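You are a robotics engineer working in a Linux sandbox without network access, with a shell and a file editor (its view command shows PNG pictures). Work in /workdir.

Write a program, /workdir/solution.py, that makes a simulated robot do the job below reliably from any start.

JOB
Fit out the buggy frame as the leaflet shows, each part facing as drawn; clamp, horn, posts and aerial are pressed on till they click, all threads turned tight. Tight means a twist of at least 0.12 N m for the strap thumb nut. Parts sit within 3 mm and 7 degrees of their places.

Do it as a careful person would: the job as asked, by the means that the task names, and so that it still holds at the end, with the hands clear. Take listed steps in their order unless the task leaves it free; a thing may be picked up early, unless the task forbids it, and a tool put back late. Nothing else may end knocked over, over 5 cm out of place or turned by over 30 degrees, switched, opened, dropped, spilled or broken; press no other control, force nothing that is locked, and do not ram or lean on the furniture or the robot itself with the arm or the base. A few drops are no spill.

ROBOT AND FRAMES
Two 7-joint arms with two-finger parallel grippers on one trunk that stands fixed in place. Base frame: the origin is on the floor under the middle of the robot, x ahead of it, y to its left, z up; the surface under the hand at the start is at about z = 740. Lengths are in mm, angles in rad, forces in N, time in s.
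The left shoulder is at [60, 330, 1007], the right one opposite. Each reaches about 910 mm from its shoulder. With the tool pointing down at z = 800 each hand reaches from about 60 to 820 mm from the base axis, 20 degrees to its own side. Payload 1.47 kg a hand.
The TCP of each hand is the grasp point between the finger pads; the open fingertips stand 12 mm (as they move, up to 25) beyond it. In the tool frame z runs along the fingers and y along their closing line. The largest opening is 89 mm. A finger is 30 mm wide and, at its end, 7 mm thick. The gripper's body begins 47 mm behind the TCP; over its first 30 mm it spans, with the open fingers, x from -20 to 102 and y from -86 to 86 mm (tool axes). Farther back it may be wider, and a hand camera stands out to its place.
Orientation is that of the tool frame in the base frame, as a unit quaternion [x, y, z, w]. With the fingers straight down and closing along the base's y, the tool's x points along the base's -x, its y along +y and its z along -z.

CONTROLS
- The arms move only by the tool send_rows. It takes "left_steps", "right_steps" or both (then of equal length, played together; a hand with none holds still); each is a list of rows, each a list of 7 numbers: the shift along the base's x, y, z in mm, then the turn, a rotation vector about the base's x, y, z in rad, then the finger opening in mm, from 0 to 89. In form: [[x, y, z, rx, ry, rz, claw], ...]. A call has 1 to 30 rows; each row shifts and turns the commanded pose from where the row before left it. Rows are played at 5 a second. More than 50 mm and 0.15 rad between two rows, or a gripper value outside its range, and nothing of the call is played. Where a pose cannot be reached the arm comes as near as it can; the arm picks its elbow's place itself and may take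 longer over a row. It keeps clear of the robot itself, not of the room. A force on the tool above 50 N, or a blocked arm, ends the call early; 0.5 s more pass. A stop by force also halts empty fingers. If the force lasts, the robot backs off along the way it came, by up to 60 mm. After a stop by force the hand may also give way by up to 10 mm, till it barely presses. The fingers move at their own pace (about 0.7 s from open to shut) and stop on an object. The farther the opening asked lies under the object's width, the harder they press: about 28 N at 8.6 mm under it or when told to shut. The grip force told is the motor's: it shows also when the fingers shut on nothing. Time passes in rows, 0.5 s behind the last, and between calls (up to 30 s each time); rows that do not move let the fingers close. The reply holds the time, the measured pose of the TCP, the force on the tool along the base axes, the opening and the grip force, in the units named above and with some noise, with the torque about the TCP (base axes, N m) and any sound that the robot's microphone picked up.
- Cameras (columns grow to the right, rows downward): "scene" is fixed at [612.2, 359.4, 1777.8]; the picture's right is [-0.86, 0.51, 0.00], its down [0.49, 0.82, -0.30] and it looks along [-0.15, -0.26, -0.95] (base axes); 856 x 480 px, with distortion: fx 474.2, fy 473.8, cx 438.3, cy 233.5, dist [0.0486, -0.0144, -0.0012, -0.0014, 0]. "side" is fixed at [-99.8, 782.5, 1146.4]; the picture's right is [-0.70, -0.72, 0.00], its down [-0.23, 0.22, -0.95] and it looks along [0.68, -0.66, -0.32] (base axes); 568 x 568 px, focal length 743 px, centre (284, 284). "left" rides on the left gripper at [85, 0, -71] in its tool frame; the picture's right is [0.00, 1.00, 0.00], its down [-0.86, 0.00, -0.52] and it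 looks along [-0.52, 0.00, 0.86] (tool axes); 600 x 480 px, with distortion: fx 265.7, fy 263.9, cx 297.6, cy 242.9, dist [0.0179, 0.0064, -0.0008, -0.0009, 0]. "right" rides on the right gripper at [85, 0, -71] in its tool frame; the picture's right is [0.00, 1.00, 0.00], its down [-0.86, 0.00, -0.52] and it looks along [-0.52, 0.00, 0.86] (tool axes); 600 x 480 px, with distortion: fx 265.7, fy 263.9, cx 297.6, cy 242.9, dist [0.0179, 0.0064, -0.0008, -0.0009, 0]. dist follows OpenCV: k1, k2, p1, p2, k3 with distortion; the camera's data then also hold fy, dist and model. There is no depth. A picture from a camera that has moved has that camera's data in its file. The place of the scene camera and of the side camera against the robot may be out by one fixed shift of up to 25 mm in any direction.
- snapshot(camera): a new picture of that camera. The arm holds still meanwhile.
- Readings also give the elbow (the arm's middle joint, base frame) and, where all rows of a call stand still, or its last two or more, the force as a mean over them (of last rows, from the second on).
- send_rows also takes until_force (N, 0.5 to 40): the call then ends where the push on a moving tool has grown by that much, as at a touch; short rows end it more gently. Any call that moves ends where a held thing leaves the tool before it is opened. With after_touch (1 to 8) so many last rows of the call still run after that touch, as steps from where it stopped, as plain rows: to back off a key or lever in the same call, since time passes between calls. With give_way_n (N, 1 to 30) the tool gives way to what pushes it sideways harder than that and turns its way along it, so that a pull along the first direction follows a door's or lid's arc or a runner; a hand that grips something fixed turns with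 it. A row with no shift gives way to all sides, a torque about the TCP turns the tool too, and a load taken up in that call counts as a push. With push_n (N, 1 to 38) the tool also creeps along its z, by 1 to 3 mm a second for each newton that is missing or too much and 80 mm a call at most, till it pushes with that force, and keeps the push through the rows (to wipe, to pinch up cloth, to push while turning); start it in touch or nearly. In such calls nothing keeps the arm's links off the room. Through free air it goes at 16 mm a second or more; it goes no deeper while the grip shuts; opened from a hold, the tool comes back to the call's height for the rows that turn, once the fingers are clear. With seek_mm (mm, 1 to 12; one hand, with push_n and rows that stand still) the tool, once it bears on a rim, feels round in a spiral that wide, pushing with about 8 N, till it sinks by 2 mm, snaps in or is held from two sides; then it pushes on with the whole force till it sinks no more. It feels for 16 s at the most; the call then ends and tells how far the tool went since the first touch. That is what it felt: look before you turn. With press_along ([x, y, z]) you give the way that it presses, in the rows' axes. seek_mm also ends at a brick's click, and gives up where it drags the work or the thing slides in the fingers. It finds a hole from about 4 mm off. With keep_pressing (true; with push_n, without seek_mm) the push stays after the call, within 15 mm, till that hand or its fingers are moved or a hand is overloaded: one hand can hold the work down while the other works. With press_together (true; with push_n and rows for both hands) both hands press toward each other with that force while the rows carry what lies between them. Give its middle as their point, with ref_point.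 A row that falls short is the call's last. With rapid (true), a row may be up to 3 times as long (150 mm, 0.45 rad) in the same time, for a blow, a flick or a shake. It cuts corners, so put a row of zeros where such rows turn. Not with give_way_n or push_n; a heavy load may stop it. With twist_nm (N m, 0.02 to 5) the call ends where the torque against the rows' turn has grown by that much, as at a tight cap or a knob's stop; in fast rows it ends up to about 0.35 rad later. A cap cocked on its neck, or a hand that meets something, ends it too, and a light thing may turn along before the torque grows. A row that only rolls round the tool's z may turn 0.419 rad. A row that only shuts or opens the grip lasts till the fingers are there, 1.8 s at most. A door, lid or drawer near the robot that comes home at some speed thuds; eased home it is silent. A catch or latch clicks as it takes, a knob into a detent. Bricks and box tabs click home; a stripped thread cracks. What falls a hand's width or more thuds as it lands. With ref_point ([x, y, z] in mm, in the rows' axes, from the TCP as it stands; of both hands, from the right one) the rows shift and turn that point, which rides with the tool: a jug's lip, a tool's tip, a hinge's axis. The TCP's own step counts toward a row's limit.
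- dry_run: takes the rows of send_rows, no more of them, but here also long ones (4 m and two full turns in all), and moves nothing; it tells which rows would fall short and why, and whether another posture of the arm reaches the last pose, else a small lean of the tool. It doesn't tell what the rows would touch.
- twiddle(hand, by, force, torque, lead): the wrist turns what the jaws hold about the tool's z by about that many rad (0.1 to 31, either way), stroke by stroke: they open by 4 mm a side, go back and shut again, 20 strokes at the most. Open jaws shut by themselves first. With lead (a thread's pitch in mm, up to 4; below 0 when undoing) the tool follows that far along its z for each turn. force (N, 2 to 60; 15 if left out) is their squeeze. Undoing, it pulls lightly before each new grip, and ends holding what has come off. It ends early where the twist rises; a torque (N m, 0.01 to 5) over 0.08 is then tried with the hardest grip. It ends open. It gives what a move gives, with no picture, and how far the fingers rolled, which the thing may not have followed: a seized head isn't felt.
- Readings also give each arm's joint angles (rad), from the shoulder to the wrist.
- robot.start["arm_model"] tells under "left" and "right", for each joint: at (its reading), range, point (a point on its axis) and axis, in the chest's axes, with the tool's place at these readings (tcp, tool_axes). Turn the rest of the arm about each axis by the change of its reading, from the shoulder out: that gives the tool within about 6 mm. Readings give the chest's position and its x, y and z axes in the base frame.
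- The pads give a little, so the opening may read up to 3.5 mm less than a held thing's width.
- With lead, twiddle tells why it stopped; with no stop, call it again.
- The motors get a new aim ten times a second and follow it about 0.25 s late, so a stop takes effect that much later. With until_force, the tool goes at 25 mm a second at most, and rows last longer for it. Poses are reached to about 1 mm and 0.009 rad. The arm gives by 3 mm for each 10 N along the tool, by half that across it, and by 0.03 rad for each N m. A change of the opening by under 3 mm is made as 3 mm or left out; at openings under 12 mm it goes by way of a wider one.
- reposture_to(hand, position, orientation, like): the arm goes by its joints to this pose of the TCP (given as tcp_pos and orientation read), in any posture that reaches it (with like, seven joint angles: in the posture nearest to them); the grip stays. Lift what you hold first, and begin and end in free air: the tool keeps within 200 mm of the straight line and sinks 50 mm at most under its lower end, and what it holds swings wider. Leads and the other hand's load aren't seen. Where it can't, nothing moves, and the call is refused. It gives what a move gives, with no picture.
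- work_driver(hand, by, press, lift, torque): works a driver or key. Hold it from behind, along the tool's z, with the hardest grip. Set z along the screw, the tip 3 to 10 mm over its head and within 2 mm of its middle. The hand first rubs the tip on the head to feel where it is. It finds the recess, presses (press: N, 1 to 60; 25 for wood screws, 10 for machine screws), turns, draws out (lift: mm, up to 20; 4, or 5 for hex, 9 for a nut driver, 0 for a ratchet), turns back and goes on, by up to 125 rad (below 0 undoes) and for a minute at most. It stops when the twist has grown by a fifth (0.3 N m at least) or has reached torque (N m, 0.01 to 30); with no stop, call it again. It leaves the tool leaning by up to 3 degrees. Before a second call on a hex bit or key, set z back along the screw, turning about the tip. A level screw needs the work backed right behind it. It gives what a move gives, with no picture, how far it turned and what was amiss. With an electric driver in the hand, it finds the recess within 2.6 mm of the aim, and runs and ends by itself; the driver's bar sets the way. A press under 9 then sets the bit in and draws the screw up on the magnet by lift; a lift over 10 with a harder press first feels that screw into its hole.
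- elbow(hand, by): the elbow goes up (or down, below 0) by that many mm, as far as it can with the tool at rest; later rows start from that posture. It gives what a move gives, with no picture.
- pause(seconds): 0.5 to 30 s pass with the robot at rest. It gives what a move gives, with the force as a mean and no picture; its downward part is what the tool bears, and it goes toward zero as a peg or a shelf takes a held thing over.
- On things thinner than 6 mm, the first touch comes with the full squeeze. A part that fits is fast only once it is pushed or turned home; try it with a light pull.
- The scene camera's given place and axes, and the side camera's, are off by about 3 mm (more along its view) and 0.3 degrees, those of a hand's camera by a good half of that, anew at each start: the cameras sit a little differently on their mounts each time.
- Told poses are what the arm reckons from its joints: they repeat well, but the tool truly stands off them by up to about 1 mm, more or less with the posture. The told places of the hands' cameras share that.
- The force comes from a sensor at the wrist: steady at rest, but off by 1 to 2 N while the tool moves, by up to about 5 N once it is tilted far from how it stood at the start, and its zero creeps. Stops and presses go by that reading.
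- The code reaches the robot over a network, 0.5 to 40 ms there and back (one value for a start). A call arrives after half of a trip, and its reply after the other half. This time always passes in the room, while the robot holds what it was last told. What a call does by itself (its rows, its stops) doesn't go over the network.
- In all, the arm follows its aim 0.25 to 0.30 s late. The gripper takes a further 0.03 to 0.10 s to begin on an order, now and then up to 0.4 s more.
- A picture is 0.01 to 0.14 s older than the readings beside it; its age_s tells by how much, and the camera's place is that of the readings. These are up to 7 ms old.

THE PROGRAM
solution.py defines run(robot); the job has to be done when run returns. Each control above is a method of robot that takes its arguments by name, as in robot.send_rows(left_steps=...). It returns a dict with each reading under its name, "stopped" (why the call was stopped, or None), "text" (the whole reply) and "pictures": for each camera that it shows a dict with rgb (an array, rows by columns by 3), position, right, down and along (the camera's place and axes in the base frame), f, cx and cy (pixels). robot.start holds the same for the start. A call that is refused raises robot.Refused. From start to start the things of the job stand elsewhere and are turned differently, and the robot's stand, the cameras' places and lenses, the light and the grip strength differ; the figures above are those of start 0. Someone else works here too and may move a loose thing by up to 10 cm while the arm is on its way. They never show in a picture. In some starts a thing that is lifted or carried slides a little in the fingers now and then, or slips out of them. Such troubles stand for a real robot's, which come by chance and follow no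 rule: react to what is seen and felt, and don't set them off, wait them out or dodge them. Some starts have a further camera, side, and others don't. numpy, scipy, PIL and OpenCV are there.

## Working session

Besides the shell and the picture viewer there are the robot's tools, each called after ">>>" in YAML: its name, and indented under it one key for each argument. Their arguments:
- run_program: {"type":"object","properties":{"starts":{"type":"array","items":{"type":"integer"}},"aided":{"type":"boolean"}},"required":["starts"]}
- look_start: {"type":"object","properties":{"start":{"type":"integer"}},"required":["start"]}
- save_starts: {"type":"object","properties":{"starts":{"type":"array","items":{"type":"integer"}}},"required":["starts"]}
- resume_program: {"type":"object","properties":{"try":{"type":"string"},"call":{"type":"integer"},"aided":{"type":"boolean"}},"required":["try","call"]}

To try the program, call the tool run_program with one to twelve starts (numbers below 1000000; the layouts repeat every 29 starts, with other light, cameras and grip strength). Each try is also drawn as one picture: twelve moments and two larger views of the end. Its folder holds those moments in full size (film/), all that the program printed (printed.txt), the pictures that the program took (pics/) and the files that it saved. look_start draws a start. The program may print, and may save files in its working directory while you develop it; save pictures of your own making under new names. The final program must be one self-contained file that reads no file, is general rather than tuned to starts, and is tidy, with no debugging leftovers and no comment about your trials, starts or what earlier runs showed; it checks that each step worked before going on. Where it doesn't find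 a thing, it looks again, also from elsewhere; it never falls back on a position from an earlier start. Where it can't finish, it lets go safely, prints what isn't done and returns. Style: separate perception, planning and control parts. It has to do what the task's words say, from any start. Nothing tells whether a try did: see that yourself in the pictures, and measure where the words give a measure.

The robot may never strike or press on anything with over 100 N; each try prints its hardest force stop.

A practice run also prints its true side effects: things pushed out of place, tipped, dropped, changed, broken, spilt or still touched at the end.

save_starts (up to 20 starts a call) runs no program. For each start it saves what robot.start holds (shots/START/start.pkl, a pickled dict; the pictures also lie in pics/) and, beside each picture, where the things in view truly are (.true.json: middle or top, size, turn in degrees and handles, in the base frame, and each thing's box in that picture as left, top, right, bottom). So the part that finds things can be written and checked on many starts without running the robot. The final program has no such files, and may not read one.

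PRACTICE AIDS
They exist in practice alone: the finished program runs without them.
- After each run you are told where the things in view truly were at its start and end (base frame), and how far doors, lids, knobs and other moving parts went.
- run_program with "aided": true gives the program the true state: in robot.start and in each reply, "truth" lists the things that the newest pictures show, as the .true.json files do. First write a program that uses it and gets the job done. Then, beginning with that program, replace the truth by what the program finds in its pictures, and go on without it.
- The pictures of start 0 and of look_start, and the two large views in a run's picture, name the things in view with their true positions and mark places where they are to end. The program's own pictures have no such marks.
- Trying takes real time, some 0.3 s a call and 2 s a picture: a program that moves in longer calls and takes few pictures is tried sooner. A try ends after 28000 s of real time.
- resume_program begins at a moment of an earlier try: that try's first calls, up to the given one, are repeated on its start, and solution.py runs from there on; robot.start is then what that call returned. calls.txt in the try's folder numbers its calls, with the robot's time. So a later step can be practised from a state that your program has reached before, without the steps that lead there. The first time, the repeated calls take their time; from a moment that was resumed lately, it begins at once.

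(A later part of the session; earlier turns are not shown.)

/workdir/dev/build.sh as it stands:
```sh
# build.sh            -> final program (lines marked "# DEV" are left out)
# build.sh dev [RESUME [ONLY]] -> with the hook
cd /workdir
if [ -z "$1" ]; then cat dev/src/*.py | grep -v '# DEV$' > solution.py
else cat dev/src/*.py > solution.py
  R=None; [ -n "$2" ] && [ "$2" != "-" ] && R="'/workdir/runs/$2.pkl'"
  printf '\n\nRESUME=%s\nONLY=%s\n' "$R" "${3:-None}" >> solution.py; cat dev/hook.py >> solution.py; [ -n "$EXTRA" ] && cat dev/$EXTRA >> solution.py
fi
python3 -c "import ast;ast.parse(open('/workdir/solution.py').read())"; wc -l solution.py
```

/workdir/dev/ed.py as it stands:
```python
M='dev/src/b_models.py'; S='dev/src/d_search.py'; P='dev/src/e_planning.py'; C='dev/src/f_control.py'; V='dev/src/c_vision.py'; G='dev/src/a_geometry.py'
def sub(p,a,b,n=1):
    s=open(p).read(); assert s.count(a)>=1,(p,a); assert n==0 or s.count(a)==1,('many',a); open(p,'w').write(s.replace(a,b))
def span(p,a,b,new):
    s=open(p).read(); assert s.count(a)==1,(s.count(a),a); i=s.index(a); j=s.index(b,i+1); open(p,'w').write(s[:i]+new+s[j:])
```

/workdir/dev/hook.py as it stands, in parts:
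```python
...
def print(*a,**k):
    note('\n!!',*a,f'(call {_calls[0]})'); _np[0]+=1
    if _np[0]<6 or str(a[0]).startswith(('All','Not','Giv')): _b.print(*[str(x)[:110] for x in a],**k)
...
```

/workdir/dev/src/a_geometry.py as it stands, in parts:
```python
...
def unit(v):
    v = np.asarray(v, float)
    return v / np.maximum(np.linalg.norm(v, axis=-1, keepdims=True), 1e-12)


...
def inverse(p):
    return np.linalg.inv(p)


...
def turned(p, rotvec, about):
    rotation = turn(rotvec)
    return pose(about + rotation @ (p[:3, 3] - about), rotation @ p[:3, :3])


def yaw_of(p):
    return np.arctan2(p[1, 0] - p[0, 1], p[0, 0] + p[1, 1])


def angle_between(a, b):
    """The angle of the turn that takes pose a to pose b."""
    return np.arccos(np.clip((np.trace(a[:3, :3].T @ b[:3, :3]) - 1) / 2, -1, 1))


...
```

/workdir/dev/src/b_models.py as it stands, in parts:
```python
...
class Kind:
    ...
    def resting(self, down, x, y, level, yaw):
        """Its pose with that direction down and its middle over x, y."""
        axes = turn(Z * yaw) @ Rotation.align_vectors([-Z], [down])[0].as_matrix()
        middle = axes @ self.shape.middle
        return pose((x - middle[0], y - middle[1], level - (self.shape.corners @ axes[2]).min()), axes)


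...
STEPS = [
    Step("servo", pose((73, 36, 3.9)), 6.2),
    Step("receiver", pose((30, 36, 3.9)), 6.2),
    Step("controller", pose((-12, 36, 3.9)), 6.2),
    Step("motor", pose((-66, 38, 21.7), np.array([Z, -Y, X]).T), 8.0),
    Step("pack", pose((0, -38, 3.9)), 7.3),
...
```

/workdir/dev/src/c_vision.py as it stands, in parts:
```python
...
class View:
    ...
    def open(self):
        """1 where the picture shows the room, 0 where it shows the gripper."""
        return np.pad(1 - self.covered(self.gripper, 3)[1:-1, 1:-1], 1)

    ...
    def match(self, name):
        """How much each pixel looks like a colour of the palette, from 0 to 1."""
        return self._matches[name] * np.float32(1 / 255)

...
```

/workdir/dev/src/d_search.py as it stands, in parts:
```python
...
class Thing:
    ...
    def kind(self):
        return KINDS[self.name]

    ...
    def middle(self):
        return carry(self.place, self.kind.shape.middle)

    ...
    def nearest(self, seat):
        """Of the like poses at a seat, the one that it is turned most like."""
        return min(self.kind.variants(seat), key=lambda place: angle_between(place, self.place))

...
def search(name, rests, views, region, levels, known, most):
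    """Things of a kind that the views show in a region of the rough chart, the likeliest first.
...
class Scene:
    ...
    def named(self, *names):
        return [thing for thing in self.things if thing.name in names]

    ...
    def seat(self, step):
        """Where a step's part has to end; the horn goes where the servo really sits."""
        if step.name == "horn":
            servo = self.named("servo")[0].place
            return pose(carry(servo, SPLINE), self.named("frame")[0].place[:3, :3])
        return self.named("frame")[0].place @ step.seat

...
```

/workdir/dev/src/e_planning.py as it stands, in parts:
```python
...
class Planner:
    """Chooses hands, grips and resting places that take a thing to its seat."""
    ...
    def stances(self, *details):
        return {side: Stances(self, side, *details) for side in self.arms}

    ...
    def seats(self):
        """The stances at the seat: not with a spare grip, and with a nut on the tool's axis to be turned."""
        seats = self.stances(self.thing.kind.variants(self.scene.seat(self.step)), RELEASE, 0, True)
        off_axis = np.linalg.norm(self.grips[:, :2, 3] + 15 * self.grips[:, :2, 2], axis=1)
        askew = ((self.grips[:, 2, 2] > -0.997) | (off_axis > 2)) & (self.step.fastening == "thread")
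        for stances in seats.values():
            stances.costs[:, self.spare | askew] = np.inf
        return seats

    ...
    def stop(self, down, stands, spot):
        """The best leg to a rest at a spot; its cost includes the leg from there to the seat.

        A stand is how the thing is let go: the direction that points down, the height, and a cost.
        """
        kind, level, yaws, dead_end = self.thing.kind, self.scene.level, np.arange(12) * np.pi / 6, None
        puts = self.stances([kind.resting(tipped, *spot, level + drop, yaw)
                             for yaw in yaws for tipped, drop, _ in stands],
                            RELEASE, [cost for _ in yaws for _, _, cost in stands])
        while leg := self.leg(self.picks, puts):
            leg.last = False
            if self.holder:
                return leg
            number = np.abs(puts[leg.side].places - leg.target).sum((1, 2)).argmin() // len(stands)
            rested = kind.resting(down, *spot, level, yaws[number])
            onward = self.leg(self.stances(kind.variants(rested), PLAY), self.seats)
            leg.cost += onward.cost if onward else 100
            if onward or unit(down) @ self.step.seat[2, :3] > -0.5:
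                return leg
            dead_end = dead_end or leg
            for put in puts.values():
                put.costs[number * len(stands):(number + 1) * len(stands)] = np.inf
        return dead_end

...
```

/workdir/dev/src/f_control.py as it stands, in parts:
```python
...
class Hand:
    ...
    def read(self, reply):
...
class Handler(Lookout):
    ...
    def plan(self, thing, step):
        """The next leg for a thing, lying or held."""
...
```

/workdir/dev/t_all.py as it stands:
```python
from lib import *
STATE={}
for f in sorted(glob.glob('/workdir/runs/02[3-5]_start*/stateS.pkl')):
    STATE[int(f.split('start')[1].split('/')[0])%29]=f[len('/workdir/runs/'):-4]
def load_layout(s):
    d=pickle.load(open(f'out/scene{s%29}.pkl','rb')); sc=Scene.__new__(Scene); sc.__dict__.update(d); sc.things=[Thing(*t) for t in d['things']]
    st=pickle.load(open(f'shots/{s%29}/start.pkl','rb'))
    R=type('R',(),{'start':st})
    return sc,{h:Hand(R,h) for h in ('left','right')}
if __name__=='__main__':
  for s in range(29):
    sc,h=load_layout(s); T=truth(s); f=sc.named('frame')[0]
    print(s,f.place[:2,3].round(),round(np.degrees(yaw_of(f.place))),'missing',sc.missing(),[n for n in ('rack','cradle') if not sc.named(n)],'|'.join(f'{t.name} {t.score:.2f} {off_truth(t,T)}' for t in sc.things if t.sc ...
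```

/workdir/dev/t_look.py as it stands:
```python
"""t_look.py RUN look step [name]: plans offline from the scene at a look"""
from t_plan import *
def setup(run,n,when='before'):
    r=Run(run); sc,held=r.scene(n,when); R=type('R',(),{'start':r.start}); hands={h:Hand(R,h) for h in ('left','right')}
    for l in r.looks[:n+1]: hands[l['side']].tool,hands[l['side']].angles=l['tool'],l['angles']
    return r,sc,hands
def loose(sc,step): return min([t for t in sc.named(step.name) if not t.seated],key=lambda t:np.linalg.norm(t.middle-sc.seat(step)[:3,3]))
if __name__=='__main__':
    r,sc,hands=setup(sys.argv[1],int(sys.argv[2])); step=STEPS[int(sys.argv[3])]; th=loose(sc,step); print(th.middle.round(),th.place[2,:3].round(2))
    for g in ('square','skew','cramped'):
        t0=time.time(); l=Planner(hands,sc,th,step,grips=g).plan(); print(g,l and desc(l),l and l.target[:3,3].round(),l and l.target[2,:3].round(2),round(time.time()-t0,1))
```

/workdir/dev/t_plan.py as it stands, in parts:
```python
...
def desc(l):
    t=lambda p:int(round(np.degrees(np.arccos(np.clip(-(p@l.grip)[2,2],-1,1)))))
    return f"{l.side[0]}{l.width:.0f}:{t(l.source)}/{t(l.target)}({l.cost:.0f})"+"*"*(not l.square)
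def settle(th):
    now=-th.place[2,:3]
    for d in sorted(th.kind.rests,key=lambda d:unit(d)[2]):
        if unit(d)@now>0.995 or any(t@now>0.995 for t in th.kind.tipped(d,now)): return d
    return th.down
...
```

```bash
cd /workdir; export OMP_NUM_THREADS=1 OPENBLAS_NUM_THREADS=1; cat dev/t_plan.py; timeout 300 python3 dev/t_look.py 041_start189 128 13; grep -n "short stay" runs/041_start189/log.txt | cut -c1-220 | head -30
```

```text
from t_all import *
def desc(l):
    t=lambda p:int(round(np.degrees(np.arccos(np.clip(-(p@l.grip)[2,2],-1,1)))))
    return f"{l.side[0]}{l.width:.0f}:{t(l.source)}/{t(l.target)}({l.cost:.0f})"+"*"*(not l.square)
def settle(th):
    now=-th.place[2,:3]
    for d in sorted(th.kind.rests,key=lambda d:unit(d)[2]):
        if unit(d)@now>0.995 or any(t@now>0.995 for t in th.kind.tipped(d,now)): return d
    return th.down
if __name__=='__main__':
  for s in [int(a) for a in sys.argv[2:]]:
    sc,arms=load_layout(s); out=[]; T0=time.time()
    for step in STEPS:
        th=[t for t in sc.named(step.name) if not t.seated]
        if not th:
            out.append(step.name+' MISSING'); sc.things.append(Thing(step.name,sc.seat(step),1,True)); continue
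        th=min(th,key=lambda t:np.linalg.norm(t.middle-sc.seat(step)[:3,3])); txt=step.name+(str(th.down.round(1)).replace(' ','') if th.fallen else '')+' '; t0=time.time()
        for k in range(4):
            l=Planner(arms,sc,th,step).plan() or Planner(arms,sc,th,step,grips="skew").plan() or Planner(arms,sc,th,step,grips="cramped").plan()
            if not l: txt+='NONE'; break
            txt+=desc(l)
            if l.last: break
            th.place=l.target
            d=settle(th)
            th.place=th.kind.resting(d,*th.middle[:2],740,0); th.place=turned(th.place,Z*yaw_of(l.target@inverse(th.place)),th.middle)
        th.place=sc.seat(step); th.seated=True
        dt=time.time()-t0
        if os.environ.get("V"): print(txt,round(dt,1),flush=True)
        if k or dt>4 or not l or l.cost>7: out.append(txt+(f' {dt:.0f}s' if dt>4 else ''))
    print(s,round(time.time()-T0),' | '.join(out),flush=True)
[368. -64. 742.] [-1.  0.  0.]
square r84:0/0(111) [339. -38. 742.] [-1.  0.  0.] 2.0
skew r84:0/0(11)* [339. -38. 742.] [-1.  0.  0.] 0.1
cramped r84:0/0(11)* [339. -38. 742.] [-1.  0.  0.] 0.1
186:== short stay: right w5.0 last True square True cost -0.2 t=1159.2 [0, 0] grip 4.8 False
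189:!! short stay: the short stay slipped (call 619)
190:still 0.0 #118 hunted short stay [ 651. -185.  742.] 0.77
194:== short stay: right w84.0 last False square True cost 116.1 t=1183.3 [3, 20] grip 84.0 False
200:== short stay: right w84.0 last False square True cost 110.8 t=1221.0 [0, 0] grip 84.0 False
206:== short stay: right w84.0 last False square True cost 110.8 t=1258.4 [0, 0] grip 84.0 False
212:== short stay: right w84.0 last False square True cost 111.1 t=1293.9 [0, 0] grip 84.0 False
218:== short stay: right w84.0 last False square True cost 110.8 t=1325.8 [0, 0] grip 84.0 False
224:== short stay: right w84.0 last False square True cost 110.6 t=1357.0 [0, 0] grip 84.0 False
230:== short stay: right w84.0 last False square True cost 110.8 t=1388.5 [0, 0] grip 84.0 False
236:== short stay: right w84.0 last False square True cost 110.6 t=1418.4 [0, 0] grip 84.0 False
242:== short stay: right w84.0 last False square True cost 110.8 t=1449.8 [0, 0] grip 84.0 False
248:== short stay: right w84.0 last False square True cost 110.6 t=1479.5 [0, 0] grip 84.0 False
254:== short stay: right w84.0 last False square True cost 110.8 t=1510.3 [0, 0] grip 84.0 False
260:== short stay: right w84.0 last False square True cost 110.8 t=1545.2 [0, 0] grip 84.0 False
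266:== short stay: right w84.0 last False square True cost 110.8 t=1575.4 [0, 0] grip 84.0 False
273:== short stay: right w84.0 last False square True cost 110.7 t=1617.3 [0, 0] grip 84.0 False
279:== short stay: right w84.0 last False square True cost 110.8 t=1645.2 [0, 0] grip 84.0 False
285:== short stay: right w84.0 last False square True cost 110.8 t=1679.6 [0, 0] grip 84.0 False
291:== short stay: right w84.0 last False square True cost 110.8 t=1710.8 [0, 0] grip 84.0 False
297:!! Giving up: the short stay could not be fitted. (call 1071)
299:!! Not done: short stay, post, aerial, tall stay. (call 1073)
```

```bash
cd /workdir; export OMP_NUM_THREADS=1 OPENBLAS_NUM_THREADS=1; python3 - <<'E'
exec(open('dev/ed.py').read())
sub(P,'''        """The stances at the seat: not with a spare grip, and with a nut on the tool's axis to be turned."""''',
'''        """The stances at the seat. A spare grip makes nothing fast; a nut is turned on the tool's axis."""''')
sub(P,'''            stances.costs[:, self.spare | askew] = np.inf''','''            stances.costs[:, askew | (self.spare & bool(self.step.fastening))] = np.inf''')
E
bash dev/build.sh dev - ; timeout 100 python3 dev/t_look.py 041_start189 128 13; (timeout 500 python3 dev/t_rests.py 3 1 > out/r3.txt 2>&1 &  timeout 500 python3 dev/t_rests.py 15 2 > out/r15.txt 2>&1; wait); cat out/r3.txt out/r15.txt
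```

```text
2521 solution.py
[368. -64. 742.] [-1.  0.  0.]
square r84:0/0(39) [339. -38. 742.] [-1.  0.  0.] 2.1
skew r84:0/0(11)* [339. -38. 742.] [-1.  0.  0.] 0.1
cramped r84:0/0(11)* [339. -38. 742.] [-1.  0.  0.] 0.1
servo [0.1.0.]r40:30/60(8)l20:0/0(0) 0s | [-0.-1.-0.]r40:10/10(104)l40:50/40(8)r20:0/0(-0) 3s | [1.0.0.]r20:50/40(6)r20:0/0(-0) 1s | [-1.-0.-0.]r20:60/30(10) 0s
receiver [0.1.0.]l26:50/40(9)l30:0/0(1) 1s | [1.0.0.]l30:30/60(8)l30:0/0(1) 1s | [0.0.1.]l26:0/67(113)l26:20/70(9)l30:0/0(1) 6s
controller [0.1.0.]r34:20/70(12)l32:0/0(2) 1s | [1.0.0.]r32:30/60(13)r32:0/0(2) 1s | [0.0.1.]l32:50/40(36)l32:30/60(8)l32:0/0(1) 10s
motor [0.0.1.]l36:70/20(9) 0s
pack [0.1.0.]NONE 5s | [0.0.1.]l46:30/30(117)l46:20/70(15)l46:70/20(7) 12s | [1.0.0.]l23:30/52(22)l46:0/0(2) 3s
horn [1.-0.20.]r32:0/67(11)l14:0/0(1) 1s | [-1.-0.20.]l32:0/67(11)l14:0/0(1) 1s | [0.-0.21.]l14:41/61(26)l14:24/0(3) 4s
clamp [1.0.0.]r60:30/60(8)l60:0/0(0) 1s | [0.0.1.]l60:0/44(18)l60:20/70(7)l60:0/0(0) 6s | [0.1.0.]l16:50/40(6)l60:0/0(-0) 1s
buffer [-1.-0.-0.]l18:0/44(19)l41:0/0(2) 2s
strap [0.1.0.4]l5:24/44(25)l7:0/0(2) 2s | [0.0.1.]l18:0/43(123)l5:24/44(25)l7:0/0(1) 8s
brace [1.0.0.8]l4:37/44(26)l7:0/0(2) 3s | [0.0.1.]l24:0/30(120)l4:37/44(27)l7:0/0(2) 7s
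nut [0.0.1.]l22:60/30(125)l22:10/34(9)l22:0/0(1) 4s | [1.0.0.]r22:10/34(9)l22:0/0(1) 2s
tall stay [1.0.0.]l84:50/40(20)l5:0/0(0) 2s
short stay [1.0.0.]r84:50/40(20)l5:0/0(0) 2s
post [1.0.0.1]l7:55/40(15)r7:0/0(-0) 3s
aerial [1.0.0.]l3:7/7(20)l3:63/30(17) 7s
servo [0.1.0.]l40:50/40(7)l20:0/0(-0) 0s | [-0.-1.-0.]r40:30/60(8)r20:0/0(0) 0s | [1.0.0.]l20:60/30(11) 0s | [-1.-0.-0.]l20:70/20(11) 0s
receiver [0.1.0.]r26:50/40(9)l30:0/0(2) 1s | [1.0.0.]l30:60/30(8)l30:0/0(1) 1s | [0.0.1.]l26:0/67(113)l26:50/40(9)l30:0/0(2) 5s
controller [0.1.0.]l34:50/40(8)l32:0/0(2) 1s | [1.0.0.]l32:30/60(7)l32:0/0(1) 1s | [0.0.1.]l32:60/30(28)l32:50/40(7)l32:0/0(1) 7s
motor [0.0.1.]l36:70/20(8) 0s
pack [0.1.0.]r23:0/44(19)r46:0/0(1) 5s | [0.0.1.]l46:20/70(15)l46:70/20(7) 5s | [1.0.0.]l46:50/40(7)l46:0/0(2) 1s
horn [1.-0.20.]l32:0/67(11)l14:0/0(1) 1s | [-1.-0.20.]l32:0/67(11)r14:0/0(2) 1s | [0.-0.21.]l14:31/71(26)l14:24/0(3) 6s
clamp [1.0.0.]r60:40/50(10)l60:0/0(0) 1s | [0.0.1.]r60:0/44(18)l60:20/70(7)l60:0/0(0) 8s | [0.1.0.]l16:50/40(6)l60:0/0(-0) 1s
buffer [-1.-0.-0.]l18:0/44(19)l41:0/0(2) 2s
strap [0.1.0.4]l5:24/44(25)l7:0/0(2) 2s | [0.0.1.]l18:0/43(124)l5:24/44(25)l7:0/0(2) 5s
brace [1.0.0.8]r4:37/44(26)r7:0/0(2) 2s | [0.0.1.]r24:0/30(120)r4:37/44(27)r7:0/0(2) 7s
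nut [0.0.1.]r22:60/30(125)l22:10/34(9)l22:0/0(1) 4s | [1.0.0.]r22:0/67(8)l22:0/0(1) 1s
tall stay [1.0.0.]l84:50/40(20)l5:0/0(-0) 2s
short stay [1.0.0.]r84:50/40(20)r5:0/0(0) 2s
post [1.0.0.1]l7:55/40(13)r7:0/0(-0) 1s
aerial [1.0.0.]l3:43/50(18)r3:20/20(4) 3s
```

```bash
cd /workdir; export OMP_NUM_THREADS=1 OPENBLAS_NUM_THREADS=1; cat dev/src/a_geometry.py | sed -n 1,110p; grep -n "class Thing" -A62 dev/src/d_search.py
```

```text
"""Fits out the buggy frame as its leaflet shows.

The file has five parts: geometry, the models of the things, perception (finding things in
the hand cameras' pictures), planning (grips, postures and ways) and control (the job itself).
Lengths are in mm, angles in rad; a pose is a 4 x 4 matrix.
"""
import contextlib
import copy
import functools
import heapq
import itertools
from dataclasses import dataclass, field

import cv2
import numpy as np
from scipy.spatial.transform import Rotation

# ======================================================================================
# Geometry
# ======================================================================================

X, Y, Z = np.eye(3)


def unit(v):
    v = np.asarray(v, float)
    return v / np.maximum(np.linalg.norm(v, axis=-1, keepdims=True), 1e-12)


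def turn(rotvec):
    return Rotation.from_rotvec(rotvec).as_matrix()


def rotvec_of(matrix):
    return Rotation.from_matrix(matrix).as_rotvec()


def pose(position=(0, 0, 0), axes=None):
    result = np.eye(4)
    result[:3, 3] = position
    if axes is not None:
        result[:3, :3] = axes
    return result


def flat_pose(x, y, z, yaw=0.0):
    return pose((x, y, z), turn(Z * yaw))


def inverse(p):
    return np.linalg.inv(p)


def carry(p, points):
    """The points, given in the axes of pose p, in the axes that p is given in."""
    return np.asarray(points, float) @ p[:3, :3].T + p[:3, 3]


def shifted(p, by):
    return pose(p[:3, 3] + by, p[:3, :3])


def turned(p, rotvec, about):
    rotation = turn(rotvec)
    return pose(about + rotation @ (p[:3, 3] - about), rotation @ p[:3, :3])


def yaw_of(p):
    return np.arctan2(p[1, 0] - p[0, 1], p[0, 0] + p[1, 1])


def angle_between(a, b):
    """The angle of the turn that takes pose a to pose b."""
    return np.arccos(np.clip((np.trace(a[:3, :3].T @ b[:3, :3]) - 1) / 2, -1, 1))


def wrapped(angle, period=2 * np.pi):
    return (angle + period / 2) % period - period / 2


@dataclass
class Solid:
    """A convex solid between two like outlines; its edges are looked for if it is sharp."""
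    colour: str
    bottom: np.ndarray
    top: np.ndarray
    sharp: bool = True


def slab(colour, outline, low, high, axis=2, sharp=True):
    rings = [np.insert(np.array(outline, float), axis, level, axis=1) for level in (low, high)]
    return Solid(colour, *rings, sharp=sharp)


def box(colour, x0, x1, y0, y1, z0, z1, sharp=True):
    return slab(colour, [(x0, y0), (x1, y0), (x1, y1), (x0, y1)], z0, z1, sharp=sharp)


def rod(colour, start, end, radius, end_radius=None, sides=20, sharp=True):
    along = unit(np.subtract(end, start))
    first = unit(np.cross(Y if abs(along[1]) < 0.9 else X, along))
    angles = np.arange(sides) * 2 * np.pi / sides
    ring = np.outer(np.cos(angles), first) + np.outer(np.sin(angles), np.cross(along, first))
    ring *= 2 / (1 + np.cos(np.pi / sides))
    return Solid(colour, start + ring * radius, end + ring * (end_radius or radius), sharp)


def peg(colour, x, y, low, high, radius, end_radius=None, sides=20, sharp=True):
    return rod(colour, (x, y, low), (x, y, high), radius, end_radius, sides, sharp)

2:class Thing:
3-    name: str
4-    place: np.ndarray = None
5-    score: float = 0.0
6-    seated: bool = False
7-
8-    @property
9-    def kind(self):
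10-        return KINDS[self.name]
11-
12-    @property
13-    def body(self):
14-        return self.kind.shape, self.place
15-
16-    @property
17-    def middle(self):
18-        return carry(self.place, self.kind.shape.middle)
19-
20-    @property
21-    def down(self):
22-        """Of the directions that may point down as it rests, the one that comes nearest to that."""
23-        return min(np.vstack(self.kind.downs), key=lambda down: down @ self.place[2, :3])
24-
25-    @property
26-    def fallen(self):
27-        """Whether it lies otherwise than is to be expected."""
28-        return (self.kind.downs[:self.kind.usual] @ self.down).max() < 0.99
29-
30-    def nearest(self, seat):
31-        """Of the like poses at a seat, the one that it is turned most like."""
32-        return min(self.kind.variants(seat), key=lambda place: angle_between(place, self.place))
33-
34-    def misfit(self, seat):
35-        """How far it is off a seat: in mm at its middle, and as the angles of its lean and its turn."""
36-        nearest = self.nearest(seat)
37-        lean = np.arccos(np.clip(seat[:3, 2] @ self.place[:3, 2], -1, 1))
38-        twist = abs(yaw_of(inverse(nearest) @ self.place)) * (self.kind.turns != ROUND)
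39-        return np.linalg.norm(self.middle - carry(nearest, self.kind.shape.middle)), lean, twist
40-
41-    def lookalikes(self):
42-        """The thing in other poses that are easily mistaken for its own."""
43-        axes, shape = self.place[:3, :3], self.kind.shape
44-        places = [turned(self.place, angle * axes @ self.down, self.middle) for angle in (np.pi, np.pi / 2)]
45-        if axes[2, 2] < -0.9 or (axes[2, 2] > 0.9 and self.kind.two_faced):
46-            places.append(turned(self.place, np.pi * axes[:, 0], self.middle))
47-        if shape.radius > 45:
48-            places += [shifted(self.place, by * axes[:, np.ptp(shape.corners, axis=0).argmax()]) for by in (11, -11)]
49-        return [Thing(self.name, place) for place in places]
50-
51-
52-def likeness(shape, places, view, span=0.0):
53-    """Of poses with one middle, slid level by up to span, the one most like the view in colour.
54-
55-    Gives that likeness, from 0 to 1, and the pose.
56-    """
57-    middle = carry(places[0], shape.middle)
58-    sight, distance = unit(middle - view.eye), np.linalg.norm(middle - view.eye)
59-    first = unit(np.cross(view.place[:3, 1], sight))
60-    pitch = max(shape.grain, 0.7 * distance / view.focal[0])
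61-    inner = int(shape.radius / np.sqrt(max(1 - (shape.radius / distance) ** 2, 0.4)) / pitch) + 4
62-    slide = int(span / pitch)
63-    ticks = np.arange(-inner - slide, inner + slide + 1) * pitch
64-    grid = middle + ticks[None, :, None] * first + ticks[:, None, None] * np.cross(sight, first)
```

```bash
cd /workdir; export OMP_NUM_THREADS=1 OPENBLAS_NUM_THREADS=1; python3 - <<'E'
exec(open('dev/ed.py').read())
sub(P,'''            if onward or unit(down) @ self.step.seat[2, :3] > -0.5:
                return leg
''','''            changed = angle_between(self.thing.nearest(rested), self.thing.place) > 0.8
            if onward or (changed and unit(down) @ self.step.seat[2, :3] > -0.5):
                return leg
''')
E
bash dev/build.sh dev - ; timeout 100 python3 dev/t_look.py 041_start189 128 13
cat > dev/t_pack.py <<'E'
from t_plan import *
def nxt(hands,sc,th,step):
    for g in ('square','skew','cramped'):
        if l:=Planner(hands,sc,th,step,grips=g).plan(): return l
lay=int(sys.argv[1]); sc,hands=load_layout(lay); idx=int(sys.argv[2]); rest=int(sys.argv[3])
for i,step in enumerate(STEPS):
    th=min([t for t in sc.named(step.name) if not t.seated],key=lambda t:np.linalg.norm(t.middle-sc.seat(step)[:3,3]))
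    if i==idx:
        spots=list(Planner(hands,sc,th,step).spots()); down=th.kind.rests[rest]
        for sp in spots[:int(sys.argv[4])]:
          for yaw in np.arange(4)*np.pi/4+0.2:
            th.place=th.kind.resting(down,*sp,sc.level,yaw); txt=''; t0=time.time()
            for k in range(5):
                l=nxt(hands,sc,th,step)
                if not l: txt+='NONE'; break
                txt+=desc(l)
                if l.last: break
                th.place=l.target; d=settle(th)
                th.place=th.kind.resting(d,*th.middle[:2],740,0); th.place=turned(th.place,Z*yaw_of(l.target@inverse(th.place)),th.middle)
            else: txt+='LOOP'
            print(sp.round(),round(yaw,1),txt,round(time.time()-t0),flush=True)
        break
    th.place=sc.seat(step); th.seated=True
E
timeout 500 python3 dev/t_pack.py 3 4 1 5
```

```text
2522 solution.py
[368. -64. 742.] [-1.  0.  0.]
square r84:0/0(39) [339. -38. 742.] [-1.  0.  0.] 2.0
skew r84:0/0(11)* [339. -38. 742.] [-1.  0.  0.] 0.1
cramped r84:0/0(11)* [339. -38. 742.] [-1.  0.  0.] 0.1
[446. 346.] 0.2 l23:0/44(20)l46:0/0(2) 6
[446. 346.] 1.0 l23:0/44(20)l46:0/0(2) 6
[446. 346.] 1.8 l23:0/44(20)l46:0/0(2) 7
[446. 346.] 2.6 l23:0/44(19)l46:0/0(2) 5
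[350. 178.] 0.2 l23:0/44(19)l46:0/0(2) 9
[350. 178.] 1.0 l23:0/44(20)l46:0/0(2) 7
[350. 178.] 1.8 l23:0/44(20)l46:0/0(2) 10
[350. 178.] 2.6 r23:0/44(19)l46:0/0(2) 9
[346. 262.] 0.2 l23:0/44(19)l46:0/0(2) 7
[346. 262.] 1.0 l23:0/44(20)l46:0/0(2) 7
[346. 262.] 1.8 l23:0/44(20)l46:0/0(2) 9
[346. 262.] 2.6 l23:0/44(19)l46:0/0(2) 9
[ 874. -210.] 0.2 r23:30/52(23)l46:0/0(1) 3
[ 874. -210.] 1.0 NONE 5
[ 874. -210.] 1.8 NONE 4
[ 874. -210.] 2.6 NONE 4
[858. 386.] 0.2 l23:30/52(22)l46:0/0(1) 4
[858. 386.] 1.0 NONE 5
[858. 386.] 1.8 NONE 4
[858. 386.] 2.6 l23:30/52(23)l46:0/0(1) 3
```

```bash
cd /workdir; cat dev/lg.sh; grep -n '!!\|<<state' runs/041_start186/log.txt | cut -c1-150
```

```text
# lg.sh RUN from to : the log between two steps, short
f=$(ls -d /workdir/runs/*start$1 | tail -1)/log.txt
awk -v a="<<state$2 " -v b="<<state$3 " 'index($0,a){p=1} p{print} index($0,b){exit}' $f | grep -v '^ease\|^$' | sed -E 's/ \/ stopped in row.*as was asked.*//; s/slid [^;]*; //; s/ \| [^;]*;/;/g; s/\/0 / /' | cut -c1-${W:-200}
2:<<stateS call 30 clock 45.1 real 105 cpu 28>>
10:<<state0 call 51 clock 95.4 real 147 cpu 30>>
12:!! receiver: the receiver is not where it was (call 54)
34:<<state1 call 136 clock 228.1 real 287 cpu 46>>
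41:!! controller: the controller slipped (call 151)
65:<<state2 call 235 clock 380.8 real 441 cpu 81>>
75:!! motor: the motor is not home (call 260)
84:<<state3 call 288 clock 438.4 real 498 cpu 85>>
92:<<state4 call 308 clock 461.1 real 521 cpu 87>>
111:<<state5 call 385 clock 585.6 real 645 cpu 99>>
137:<<state6 call 482 clock 726.1 real 781 cpu 108>>
146:<<state7 call 506 clock 763.1 real 816 cpu 111>>
154:<<state8 call 530 clock 794.1 real 846 cpu 112>>
162:<<state9 call 556 clock 827.9 real 876 cpu 113>>
173:<<state10 call 585 clock 996.0 real 1104 cpu 114>>
197:<<state11 call 669 clock 1235.6 real 1446 cpu 120>>
205:<<state12 call 691 clock 1260.8 real 1472 cpu 121>>
241:!! short stay: the short stay does not go into its seat (call 854)
252:<<state13 call 890 clock 1484.7 real 1837 cpu 126>>
261:<<state14 call 916 clock 1513.1 real 1867 cpu 127>>
267:!! post: the post moved in the fingers (call 928)
276:!! post: the post is not home (call 957)
293:<<state15 call 1018 clock 1626.8 real 1982 cpu 135>>
328:!! aerial: the aerial does not go into its seat (call 1163)
341:<<state16 call 1212 clock 1829.6 real 2309 cpu 141>>
345:!! All parts are fitted. (call 1220)
```

```bash
cd /workdir; W=230 bash dev/lg.sh 186 12 16
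```

```text
<<state12 call 691 clock 1260.8 real 1472 cpu 121>>
#143 lying 0.93 -0.1 0.8 0.0; TRUE [ 0.4 -0.2 -0. ] tilt 0/0 yaw -91.0/89
== short stay: right w5.0 last True square True cost -0.2 t=1264.2 [0, 0] grip 4.8 False
weight 0.2 #144 held 0.98/53 0.5 0.0 -0.0; TRUE [ 0.5 -0.5 -0.1] tilt 0/1 yaw -91.0/89
#145 frame 0.74/355 1.3 -1.4 0.1; held 0.89/56 1.2 -0.0 0.0; TRUE [ 0.9 -0.5 -5.2] tilt 1/3 yaw 90.0/-90
#146 frame 0.69/398 -0.2 0.0 -0.1; held 0.86/56 -0.5 -0.1 0.0; TRUE [ 0.3 -0.5 -5. ] tilt 2/2 yaw 90.0/-90
#147 frame 0.68/393 -0.2 -0.2 -0.1; held 0.86/56 -0.2 -0.0 0.0; TRUE [ 0.  -0.4 -4.7] tilt 4 yaw 90.0/-90
over [-0.1 -0.1] rubs 4.8 down [ 1.  -0.   4.9]
over [-1.2  0.3] rubs 5.0 down [-0.6 -0.1  5. ]
over [ 2.5 -0.1] rubs 5.1 down [1.9 0.1 5.1]
over [-1.4  0.5] down [-1.8  0.6 12. ]
over [ 0.3 -0.4] rubs 5.1 down [ 1.  -0.7  5.1]
over [-0.4 -0.9] rubs 5.0 down [-0.4 -1.   5. ]
over [0.3 1.7] down [ 0.2  1.4 10.6]
over [-1.8  1.5] down [-1.7  1.5 11.4]
over [-2.6 -0.8] rubs 5.1 down [-1.3 -1.2  5.1]
over [ 2.1 -0.1] down [ 2.2 -0.1 11.2]
over [ 1.6 -0.8] rubs 4.9 down [ 1.5 -0.8  4.9]
over [-0.2  1.9] down [ 0.   1.7 11.1]
over [ 0.4 -2.8] rubs 4.9 down [ 0.9 -2.9  5. ]
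#148 frame 0.72/358 -0.7 -3.9 -0.4; held 0.86/56 -0.1 -0.0 0.0; TRUE [-0.7  0.2 -5.2] tilt 4 yaw 90.0/-90
#149 frame 0.73/393 -0.1 0.2 -0.0; held 0.87/55 -0.1 0.0 0.0; TRUE [-0.5  0.  -4.7] tilt 4 yaw 90.0/-90
over [ 0.2 -0.3] down [-0.5 -0.4 10.6]
over [-1.1  0.3] rubs 5.6 down [-0.9 -0.   5.6]
over [-0.2  0.2] down [ 0.3  0.9 11.3]
over [-0.9 -0.2] rubs 5.5 down [-0.5 -0.7  5.6]
over [-1.2 -0. ] rubs 5.7 down [-1.5  1.1  5.6]
over [-1.3 -0.8] rubs 5.7 down [-0.9 -1.3  5.6]
over [-2.1 -0.2] rubs 5.3 down [-1.8 -0.4  5.3]
over [1.3 1.9] rubs 5.8 down [1.5 2.  5.8]
over [ 0.7 -0.6] down [ 0.9 -0.9 10.1]
over [ 1.1 -0.1] rubs 5.6 down [ 0.9 -0.3  5.6]
over [-1.   2.1] down [-0.8  2.1 11.1]
over [-0.7 -2.8] rubs 6.0 down [-0.6 -3.1  5.9]
over [-0.2  3.9] rubs 6.0 down [0.2 3.1 6. ]
!! short stay: the short stay does not go into its seat (call 854)
still 4.8 #150 held 0.88/56 -0.5 0.1 0.0; TRUE [-0.2 -1.3 -4.8] tilt 4/1 yaw -180.0/-0
put [ 0.2 -0.6  6.3]
#151 #152 rests 0.92 [-0.  0.  1.] TRUE [-0.2 -0.1  0.1] tilt 0 yaw -180.0/0
#153 lying 0.95 -0.0 -0.5 -0.0; TRUE [-0.1  0.5  0.1] tilt 0/0 yaw -180.0/-0
== short stay: right w5.0 last True square True cost 0.1 t=1464.3 [0, 0] grip 4.8 False
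weight 0.1 #154 held 1.00/52 0.3 0.0 -0.0; TRUE [ 0.4 -0.1  0.4] tilt 0/1 yaw 180.0/180
#155 frame 0.70/325 -1.8 3.7 -0.1; held 1.00/52 0.0 -0.0 -0.0; TRUE [-0.  -0.5 -0. ] tilt 1 yaw 90.0/90
#156 frame 0.64/438 -0.1 -0.0 -0.0; held 0.98/53 0.0 0.0 -0.0; TRUE [-0.1 -0.5  0.5] tilt 1/1 yaw 90.0/90
over [ 0.1 -0.2] down [ 0.2 -0.1  0. ]
#157 frame 0.63/416 0.1 0.1 0.1; seated 0.94 -0.3 0.0 0.0; TRUE [ 0.7 -0.1 -0.4] tilt 0/0 yaw 90.0/-90
<<state13 call 890 clock 1484.7 real 1837 cpu 126>>
#158 lying 0.86 -0.4 0.9 0.0; TRUE [0.4 0.1 0.2] tilt 0/0 yaw -91.0/1
== post: right w6.9 last True square True cost -0.2 t=1486.9 [0, 0] grip 6.8 False
weight 0.6 #159 held 0.93/28 -0.2 -0.0 -0.0; TRUE [ 1.1 -0.3  0.5] tilt 0/1 yaw -91.0/2
#160 frame 0.60/60 0.3 -0.4 0.1; held 0.35/26 -0.0 0.1 0.0; TRUE [ 0.1 -1.4  0. ] tilt 1 yaw 162.0/-105
#161 frame 0.68/81 -0.1 -0.1 -0.0; held 0.74/27 -0.1 -0.2 -0.0; TRUE [-0.4 -1.3  0.7] tilt 0/1 yaw 161.0/-106
over [-0.2  0.2] down [0.1 0.2 1.2]
(6N -0.2) (11N -0.3) (15N -1.4 click) (21N -1.4 click) press [ 0.  -0.1 -1.4] [-4.7, -1.2, 20.7] True
#162 frame 0.82/149 0.4 -0.2 0.1; TRUE [ 0.  -0.8 -0.3] tilt 0 yaw 162.0/-90
<<state14 call 916 clock 1513.1 real 1867 cpu 127>>
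#163 lying 0.83 1.8 0.6 0.0; TRUE [-1.2  0.2  0.2] tilt 0/0 yaw -91.0/-2
== post: right w6.9 last True square True cost -0.0 t=1516.1 [0, 0] grip 6.8 False
weight 0.4 #164 held 0.92/25 -0.1 -0.0 -0.0; TRUE [-0.9 -0.8  0. ] tilt 0/1 yaw -93.0/29
#165 frame 0.92/92 0.2 0.0 0.0; held 0.46/37 0.1 -0.2 4.6; TRUE [-0.9 -0.6  5. ] tilt 0/1 yaw -62.0/60
!! post: the post moved in the fingers (call 928)
still 6.8 #166 frame 0.71/199 -0.2 0.1 0.0; held 0.30/47 -1.7 -0.1 -0.0; TRUE [-0.5 -1.1  5.5] tilt 1 yaw -77.0/45
#167 frame 0.64/160 0.3 -0.3 -0.0; held 0.70/23 -1.8 0.1 -0.0; TRUE [-2.3 -2.3  5.3] tilt 1/3 yaw -77.0/45
#168 frame 0.74/114 -0.5 0.0 -0.0; held 0.89/19 -0.2 0.0 -0.0; TRUE [-2.5 -1.6  5.4] tilt 3/1 yaw -77.0/45
#169 frame 0.79/137 0.3 0.1 0.0; held 0.89/18 -0.5 0.1 1.6; TRUE [-2.1 -2.4  6.9] tilt 1/1 yaw -77.0/45
over [-0.6  0.5] down [-0.   0.4  1.1]
(6N 0.0) (14N 0.0) (19N 0.0) (26N 0.0) (31N -0.4) (32N -0.4) (34N -0.4) (38N -0.6) (40N -0.6) (42N -0.8) press [ 0.2  0.6 -0.8] [-8.9, -2.2, 42.5] False
#170 frame 0.77/206 0.8 0.0 -0.2; TRUE [56.5 -0.9 -0.8] tilt 0 yaw 162.0/45
!! post: the post is not home (call 957)
#171 #172 studied 0.78 22.3 7.9 57.4; TRUE [ 0.6 -0.2 -0.5] tilt 108/108 yaw -51.0/-141
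#173 lying 0.81 -0.6 -0.5 -0.0; TRUE [ 1.1  0.3 -0.5] tilt 108/108 yaw -51.0/-141
== post: right w6.9 last False square True cost 14.8 t=1564.2 [71, 40] grip 6.8 False
weight 0.4 #174 held 0.88/17 0.2 -0.1 0.0; TRUE [ 0.2  0.5 -0.6] tilt 108/109 yaw -52.0/24
#175 held 1.00/47 -0.4 0.0 0.1; TRUE [-0.1 -0.3 -0.9] tilt 1 yaw 41.0/90
put [-0.5 -0.2  0.8]
#176 #177 rests 0.85 [-0. -0.  1.] TRUE [0.3 0.9 0.1] tilt 0 yaw 40.0/-0
#178 lying 0.87 0.2 -0.1 0.0; TRUE [0.1 1.  0.1] tilt 0/0 yaw 40.0/2
== post: right w6.9 last True square True cost -0.2 t=1598.9 [0, 0] grip 6.8 False
weight -0.1 #179 held 0.86/21 -0.0 -0.0 -0.0; TRUE [-0.3  0.1  0.3] tilt 0 yaw 40.0/152
#180 frame 0.58/225 -0.2 -0.5 -0.0; held 0.68/25 -0.1 -0.0 -0.0; TRUE [ 0.2  0.9 -0. ] tilt 0 yaw -36.0/75
#181 frame 0.55/206 -0.1 0.0 0.0; held 0.86/29 0.0 0.0 0.0; TRUE [ 0.5  0.2 -0.4] tilt 0 yaw -36.0/75
#182 frame 0.57/199 0.0 -0.0 0.0; held 0.93/29 -0.0 0.0 0.0; TRUE [-0.3  0.8 -0.3] tilt 1/1 yaw -36.0/75
over [-0.6  0. ] down [-0.2 -0.1  1.6]
(7N -0.2) (13N -0.3) (18N -1.6 click) (24N -1.6 click) press [-0.4 -0.3 -1.6] [-7.2, -2.5, 23.8] True
#183 frame 0.68/234 -0.5 0.6 0.2; TRUE [ 0.1 -0.3 -0.4] tilt 0 yaw -36.0/-90
<<state15 call 1018 clock 1626.8 real 1982 cpu 135>>
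#184 lying 0.84 1.1 -0.1 0.0; 
== aerial: right w3.0 last True square True cost 4.4 t=1629.4 [20, 20] grip 3.2 False
weight 0.1 #185 held 0.74/141 0.6 0.2 -0.0; 
#186 frame 0.70/381 0.5 -0.5 0.3; held 0.87/139 1.3 -0.4 0.0; 
#187 frame 0.66/391 0.3 -0.3 0.0; held 0.86/141 0.2 -0.0 -0.0; 
over [ 0.2 -0. ] rubs 4.8 down [-0.1  0.7  4.8]
over [-0.1  0.8] rubs 4.9 down [-0.4  0.9  4.9]
over [-0.3 -0.7] down [-0.3 -0.7 10. ]
over [0.8 0.5] down [0.9 0.3 9.8]
over [-1.4  0.6] rubs 4.8 down [-0.7  0.4  4.8]
over [ 0.4 -0.1] down [ 0.9 -0.4 10. ]
over [-1.  -0.9] down [-2.1 -0.6  8.5]
over [1.1 2.2] down [0.7 2.3 9.8]
over [-0.9  1.7] down [-0.9  1.7 10.4]
over [ 0.2 -0.3] down [0.7 0.3 8.5]
over [-0.7 -1.5] down [-0.6 -1.5 10.6]
over [1.3 0.1] down [ 1.5 -0.1  8.9]
over [-1.8  0.1] down [-2.3 -0.  10.4]
#188 frame 0.71/374 0.2 -0.1 -0.0; held 0.81/144 0.2 -0.0 -0.0; 
#189 frame 0.69/400 0.0 0.1 0.0; held 0.82/142 0.0 0.0 -0.0; 
over [ 0.1 -0.2] rubs 4.9 down [0.1 0.6 4.9]
over [-0.2  1. ] rubs 4.9 down [-0.   0.9  4.9]
over [-0.3 -0.9] down [-0.3 -1.3  9.9]
over [0.3 0.3] down [0.7 0.2 9.4]
over [-1.1 -0.5] rubs 5.2 down [-0.7  0.4  5.1]
over [-1.1  0.4] rubs 4.8 down [-0.3  0.4  4.7]
over [ 0.8 -0.7] down [ 0.8 -0.8  9.8]
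over [2.2 2.4] down [2.1 2.6 9.7]
over [-1.1  1.7] down [-1.4  0.9 10.7]
over [ 0.6 -0.9] down [ 0.5 -0.6  8.8]
over [-0.6 -1.2] down [-0.8 -1.5 10.2]
over [ 2.4 -0.3] down [ 2.4 -0.5 11.1]
over [-1.2  0.1] down [-1.1 -0.   9.9]
!! aerial: the aerial does not go into its seat (call 1163)
still 3.2 #190 held 0.92/128 -0.4 0.2 -0.0; 
put [0.5 0.4 3.8]
#191 #192 rests 0.88 [-0. -0.  1.] 
#193 lying 0.80 -1.1 -0.2 0.1; 
== aerial: right w3.0 last True square True cost 4.4 t=1794.9 [20, 20] grip 3.2 False
weight -0.1 #194 held 0.90/62 0.3 0.0 -0.0; 
#195 frame 0.61/226 0.9 -0.3 -0.2; held 0.89/53 -0.0 0.1 -0.0; 
#196 frame 0.58/192 -0.2 0.4 -0.0; held 0.84/56 -0.1 -0.2 -0.0; 
over [ 0.2 -0.4] rubs 5.4 down [0.4 0.2 5.2]
over [ 0.5 -0.6] down [-0.  -0.2  1.5]
(6N -0.2) (11N -0.4) (14N -1.5 click) (20N -1.6 click) press [-0.2  0.  -1.6] [-6.0, -1.0, 19.9] True
#197 frame 0.67/239 0.3 0.4 0.1; 
<<state16 call 1212 clock 1829.6 real 2309 cpu 141>>
```

```bash
cd /workdir; python3 - <<'E'
import re,glob,collections
entry={'servo':6.2,'receiver':6.2,'controller':6.2,'motor':8,'pack':7.3,'horn':5.6,'clamp':6.5,'buffer':31.2,'strap':12,'brace':13.3,'nut':7,'tall stay':8.2,'short stay':8.2,'post':8.4,'aerial':6.6}
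for f in sorted(glob.glob('runs/0[34]*/log.txt')):
    if int(f[5:8])<33: continue
    name=None; hs=[]
    def flush():
        if hs and (max(hs)>entry[name]+1.0 or len(hs)>3): print(f[5:18],name,entry[name],hs)
    for l in open(f):
        m=re.match(r'.*== ([a-z ]+):',l)
        if m: flush(); name=m.group(1); hs=[]
        m=re.search(r'down \[\s*(\S+)\s+(\S+)\s+([-\d.]+)\s*\]',l)
        if m: hs.append(float(m.group(3)))
    flush()
E
```

```text
033_start136/ short stay 8.2 [9.0, 7.8, 8.4, 8.4, 8.0, 1.2]
033_start138/ clamp 6.5 [6.8, 7.0, 6.7, 6.9, 6.8, 6.9, 7.1, 6.9, 6.7, 7.1, 7.0, 7.5, 6.8, 6.8, 6.6, 6.5, 6.7, 6.8, 6.6, 6.4, 6.5, 6.6, 6.8, 6.1, 6.1, 7.2]
033_start138/ nut 7 [7.5, 8.0, 6.8, 6.6, 7.3, 4.2]
033_start139/ strap 12 [12.9, 13.2, -0.2]
033_start140/ nut 7 [7.5, 8.3, 7.0, 7.4, 8.1, 4.1]
033_start141/ clamp 6.5 [4.3, 4.8, 7.2, 6.1, 4.6, 6.7, 5.2, 6.3, 5.4, 7.1, 6.2, 7.3, 4.0]
033_start142/ clamp 6.5 [4.8, 5.4, 4.8, 5.9, 4.8, 6.3, 4.8, 6.3, 6.6, 6.1, 6.4, 6.8, 4.9, 5.3, 4.3, 6.5, 4.8, 5.4, 5.2, 6.0, 6.6, 4.9, 6.3, 7.4, 5.1, 6.8]
033_start160/ tall stay 8.2 [12.2, 11.6, 5.0, 11.1, 11.2, 5.1, 10.7, 5.1, 11.9, 10.9, 5.0, 10.6, 11.8, 5.6, 11.7, 5.8, 11.4, 5.5, 6.0, 11.3, 11.4, 10.6, 5.8, 11.8, 11.5, 5.9]
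036_start147/ horn 5.6 [8.5, 8.5, 8.3, 7.5, 7.8, 7.1, 7.3, 7.1, 7.7, 7.6, 7.2, 7.0, 7.3, 7.7, 7.8, 7.7, 7.5, 8.2, 7.5, 8.1, 6.9, 7.2, 6.5, 6.4, 6.5, 6.5]
036_start147/ horn 5.6 [5.1, 5.1, 5.4, 5.2, 5.3, 5.3, 5.3, 5.1, 5.0, 5.3, 5.3, 5.3, 5.1, 5.0, 5.1, 5.2, 5.0, 4.8, 5.0, 5.1, 4.8, 4.6, 4.9, 4.9, 5.0, 4.7]
036_start147/ horn 5.6 [5.1, 5.2, 4.8, 5.0, 5.1, 4.8, 4.9, 5.2, 5.1, 4.5, 4.8, 4.8, 4.4, 5.0, 5.2, 4.7, 5.0, 5.1, 5.1, 4.8, 5.0, 5.0, 4.8, 4.7, 4.9, 5.0]
036_start147/ nut 7 [8.0, 8.1, 8.1, 8.1, 7.8, 8.0, 8.0, 0.3]
036_start147/ nut 7 [8.2, 8.1, 7.9, 8.0, 7.8, 8.0, 7.9, 7.8, 7.6, 0.0, 7.8, 7.7, 7.9, 7.7, 7.5, 7.5, 7.8, 7.4, 7.4, 7.4, 7.3, 7.3, 7.5]
036_start147/ nut 7 [8.7, 1.1]
036_start147/ nut 7 [8.3, 8.2, 8.4, 0.7, 8.2, 0.3]
036_start147/ nut 7 [8.8, 8.4, 8.7, 8.4, 8.5, 8.6, 8.5, 1.0, 8.2, 0.7]
036_start147/ nut 7 [7.9, 7.8, 8.2, 7.9, 7.7, 8.1, 7.9, 0.2]
036_start147/ nut 7 [8.3, 8.1, 8.3, 8.2, 8.0, 8.4, 8.0, 6.9, 7.8, 8.1, 6.9, 0.5, 7.8, 7.6, 7.9, 7.6, 7.7, 7.8, 7.9, -0.2]
036_start147/ nut 7 [8.2, 8.0, 8.0, 7.9, 7.9, 8.2, 8.0, 7.6, 0.4]
036_start149/ strap 12 [16.3, 16.9, 16.5, 16.9, 16.8, 16.8, 16.7, 16.8, 16.9, 16.8, 16.6, 16.5, 17.0, 0.4]
036_start150/ nut 7 [7.7, 7.5, 7.8, 7.5, 7.6, 7.4, 7.8, 7.3, 7.4, 7.7, 7.7, 7.5, 7.3, 7.2, 7.5, 7.4, 7.5, 7.2, 7.5, 7.3, 7.3, 6.0]
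036_start150/ nut 7 [7.8, 7.9, 8.1, 7.8, 7.8, 8.0, 7.7, 7.9, 7.9, 0.4, 7.6, 7.2, 7.3, 4.1]
036_start150/ nut 7 [7.6, 7.7, 7.7, 7.5, 7.7, 7.5, 7.6, 7.4, -0.2, 6.2]
038_start174/ nut 7 [7.0, 6.3, 6.5, 6.5, 7.7, 7.1, 7.6, 6.6, 3.9]
038_start176/ nut 7 [7.4, 8.2, 5.1]
038_start177/ nut 7 [7.3, 7.8, 7.9, 8.7, 5.3]
038_start178/ tall stay 8.2 [9.5, 2.4]
038_start182/ horn 5.6 [7.9, 4.3, 4.2, 4.0, 3.8, 3.9, 3.6]
038_start183/ tall stay 8.2 [7.1, 6.9, 7.3, 7.0, 7.1, 7.2, 7.3, 7.0, 6.7, 7.1, 7.1, 8.5, 6.7, 7.2, 7.1, 7.4, 7.1, 7.1, 7.3, 7.1, 7.8, 6.7, 8.2, 7.0, 9.6, 6.8]
041_start185/ nut 7 [8.3, 8.1, 5.8]
041_start185/ tall stay 8.2 [7.8, 9.2, 9.0, 9.0, 8.9, 2.0]
041_start186/ nut 7 [7.0, 7.9, 6.8, 6.8, 7.7, 6.6, 7.7, 6.1]
041_start186/ short stay 8.2 [4.9, 5.0, 5.1, 12.0, 5.1, 5.0, 10.6, 11.4, 5.1, 11.2, 4.9, 11.1, 5.0, 10.6, 5.6, 11.3, 5.6, 5.6, 5.6, 5.3, 5.8, 10.1, 5.6, 11.1, 5.9, 6.0]
041_start186/ aerial 6.6 [4.8, 4.9, 10.0, 9.8, 4.8, 10.0, 8.5, 9.8, 10.4, 8.5, 10.6, 8.9, 10.4, 4.9, 4.9, 9.9, 9.4, 5.1, 4.7, 9.8, 9.7, 10.7, 8.8, 10.2, 11.1, 9.9]
041_start187/ clamp 6.5 [5.1, 6.1, 4.6, 6.0, 6.2, 4.5, 4.5, 6.3, 5.6, 4.7, 4.6, 6.4, 6.7, 4.1]
041_start187/ nut 7 [7.7, 8.2, 4.9]
041_start188/ clamp 6.5 [6.3, 5.3, 5.6, 5.1, 6.2, 0.5]
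041_start189/ pack 7.3 [4.1, 4.0, 10.5, 10.3, 9.5, 4.0, 10.4, 9.4, 10.3, 10.2, 10.8, 10.2, 9.3, -0.0]
041_start191/ nut 7 [8.0, 8.5, 8.9, 6.7, 6.9, 7.1, 4.6]
041_start192/ clamp 6.5 [5.1, 4.8, 6.8, 4.7, 6.1, 6.2, 5.3, 6.4, 4.6, 6.7, 6.4, 6.4, 4.5, 5.2, 4.5, 5.8, 4.7, 6.6, 4.7, 4.9, 5.8, 5.0, 6.5, 6.5, 4.4, 7.2]
041_start192/ clamp 6.5 [5.8, 5.3, 6.9, 0.7]
041_start193/ strap 12 [13.6, 13.6, -0.2]
041_start193/ tall stay 8.2 [8.9, 8.3, 8.3, 8.2, 1.3]
```

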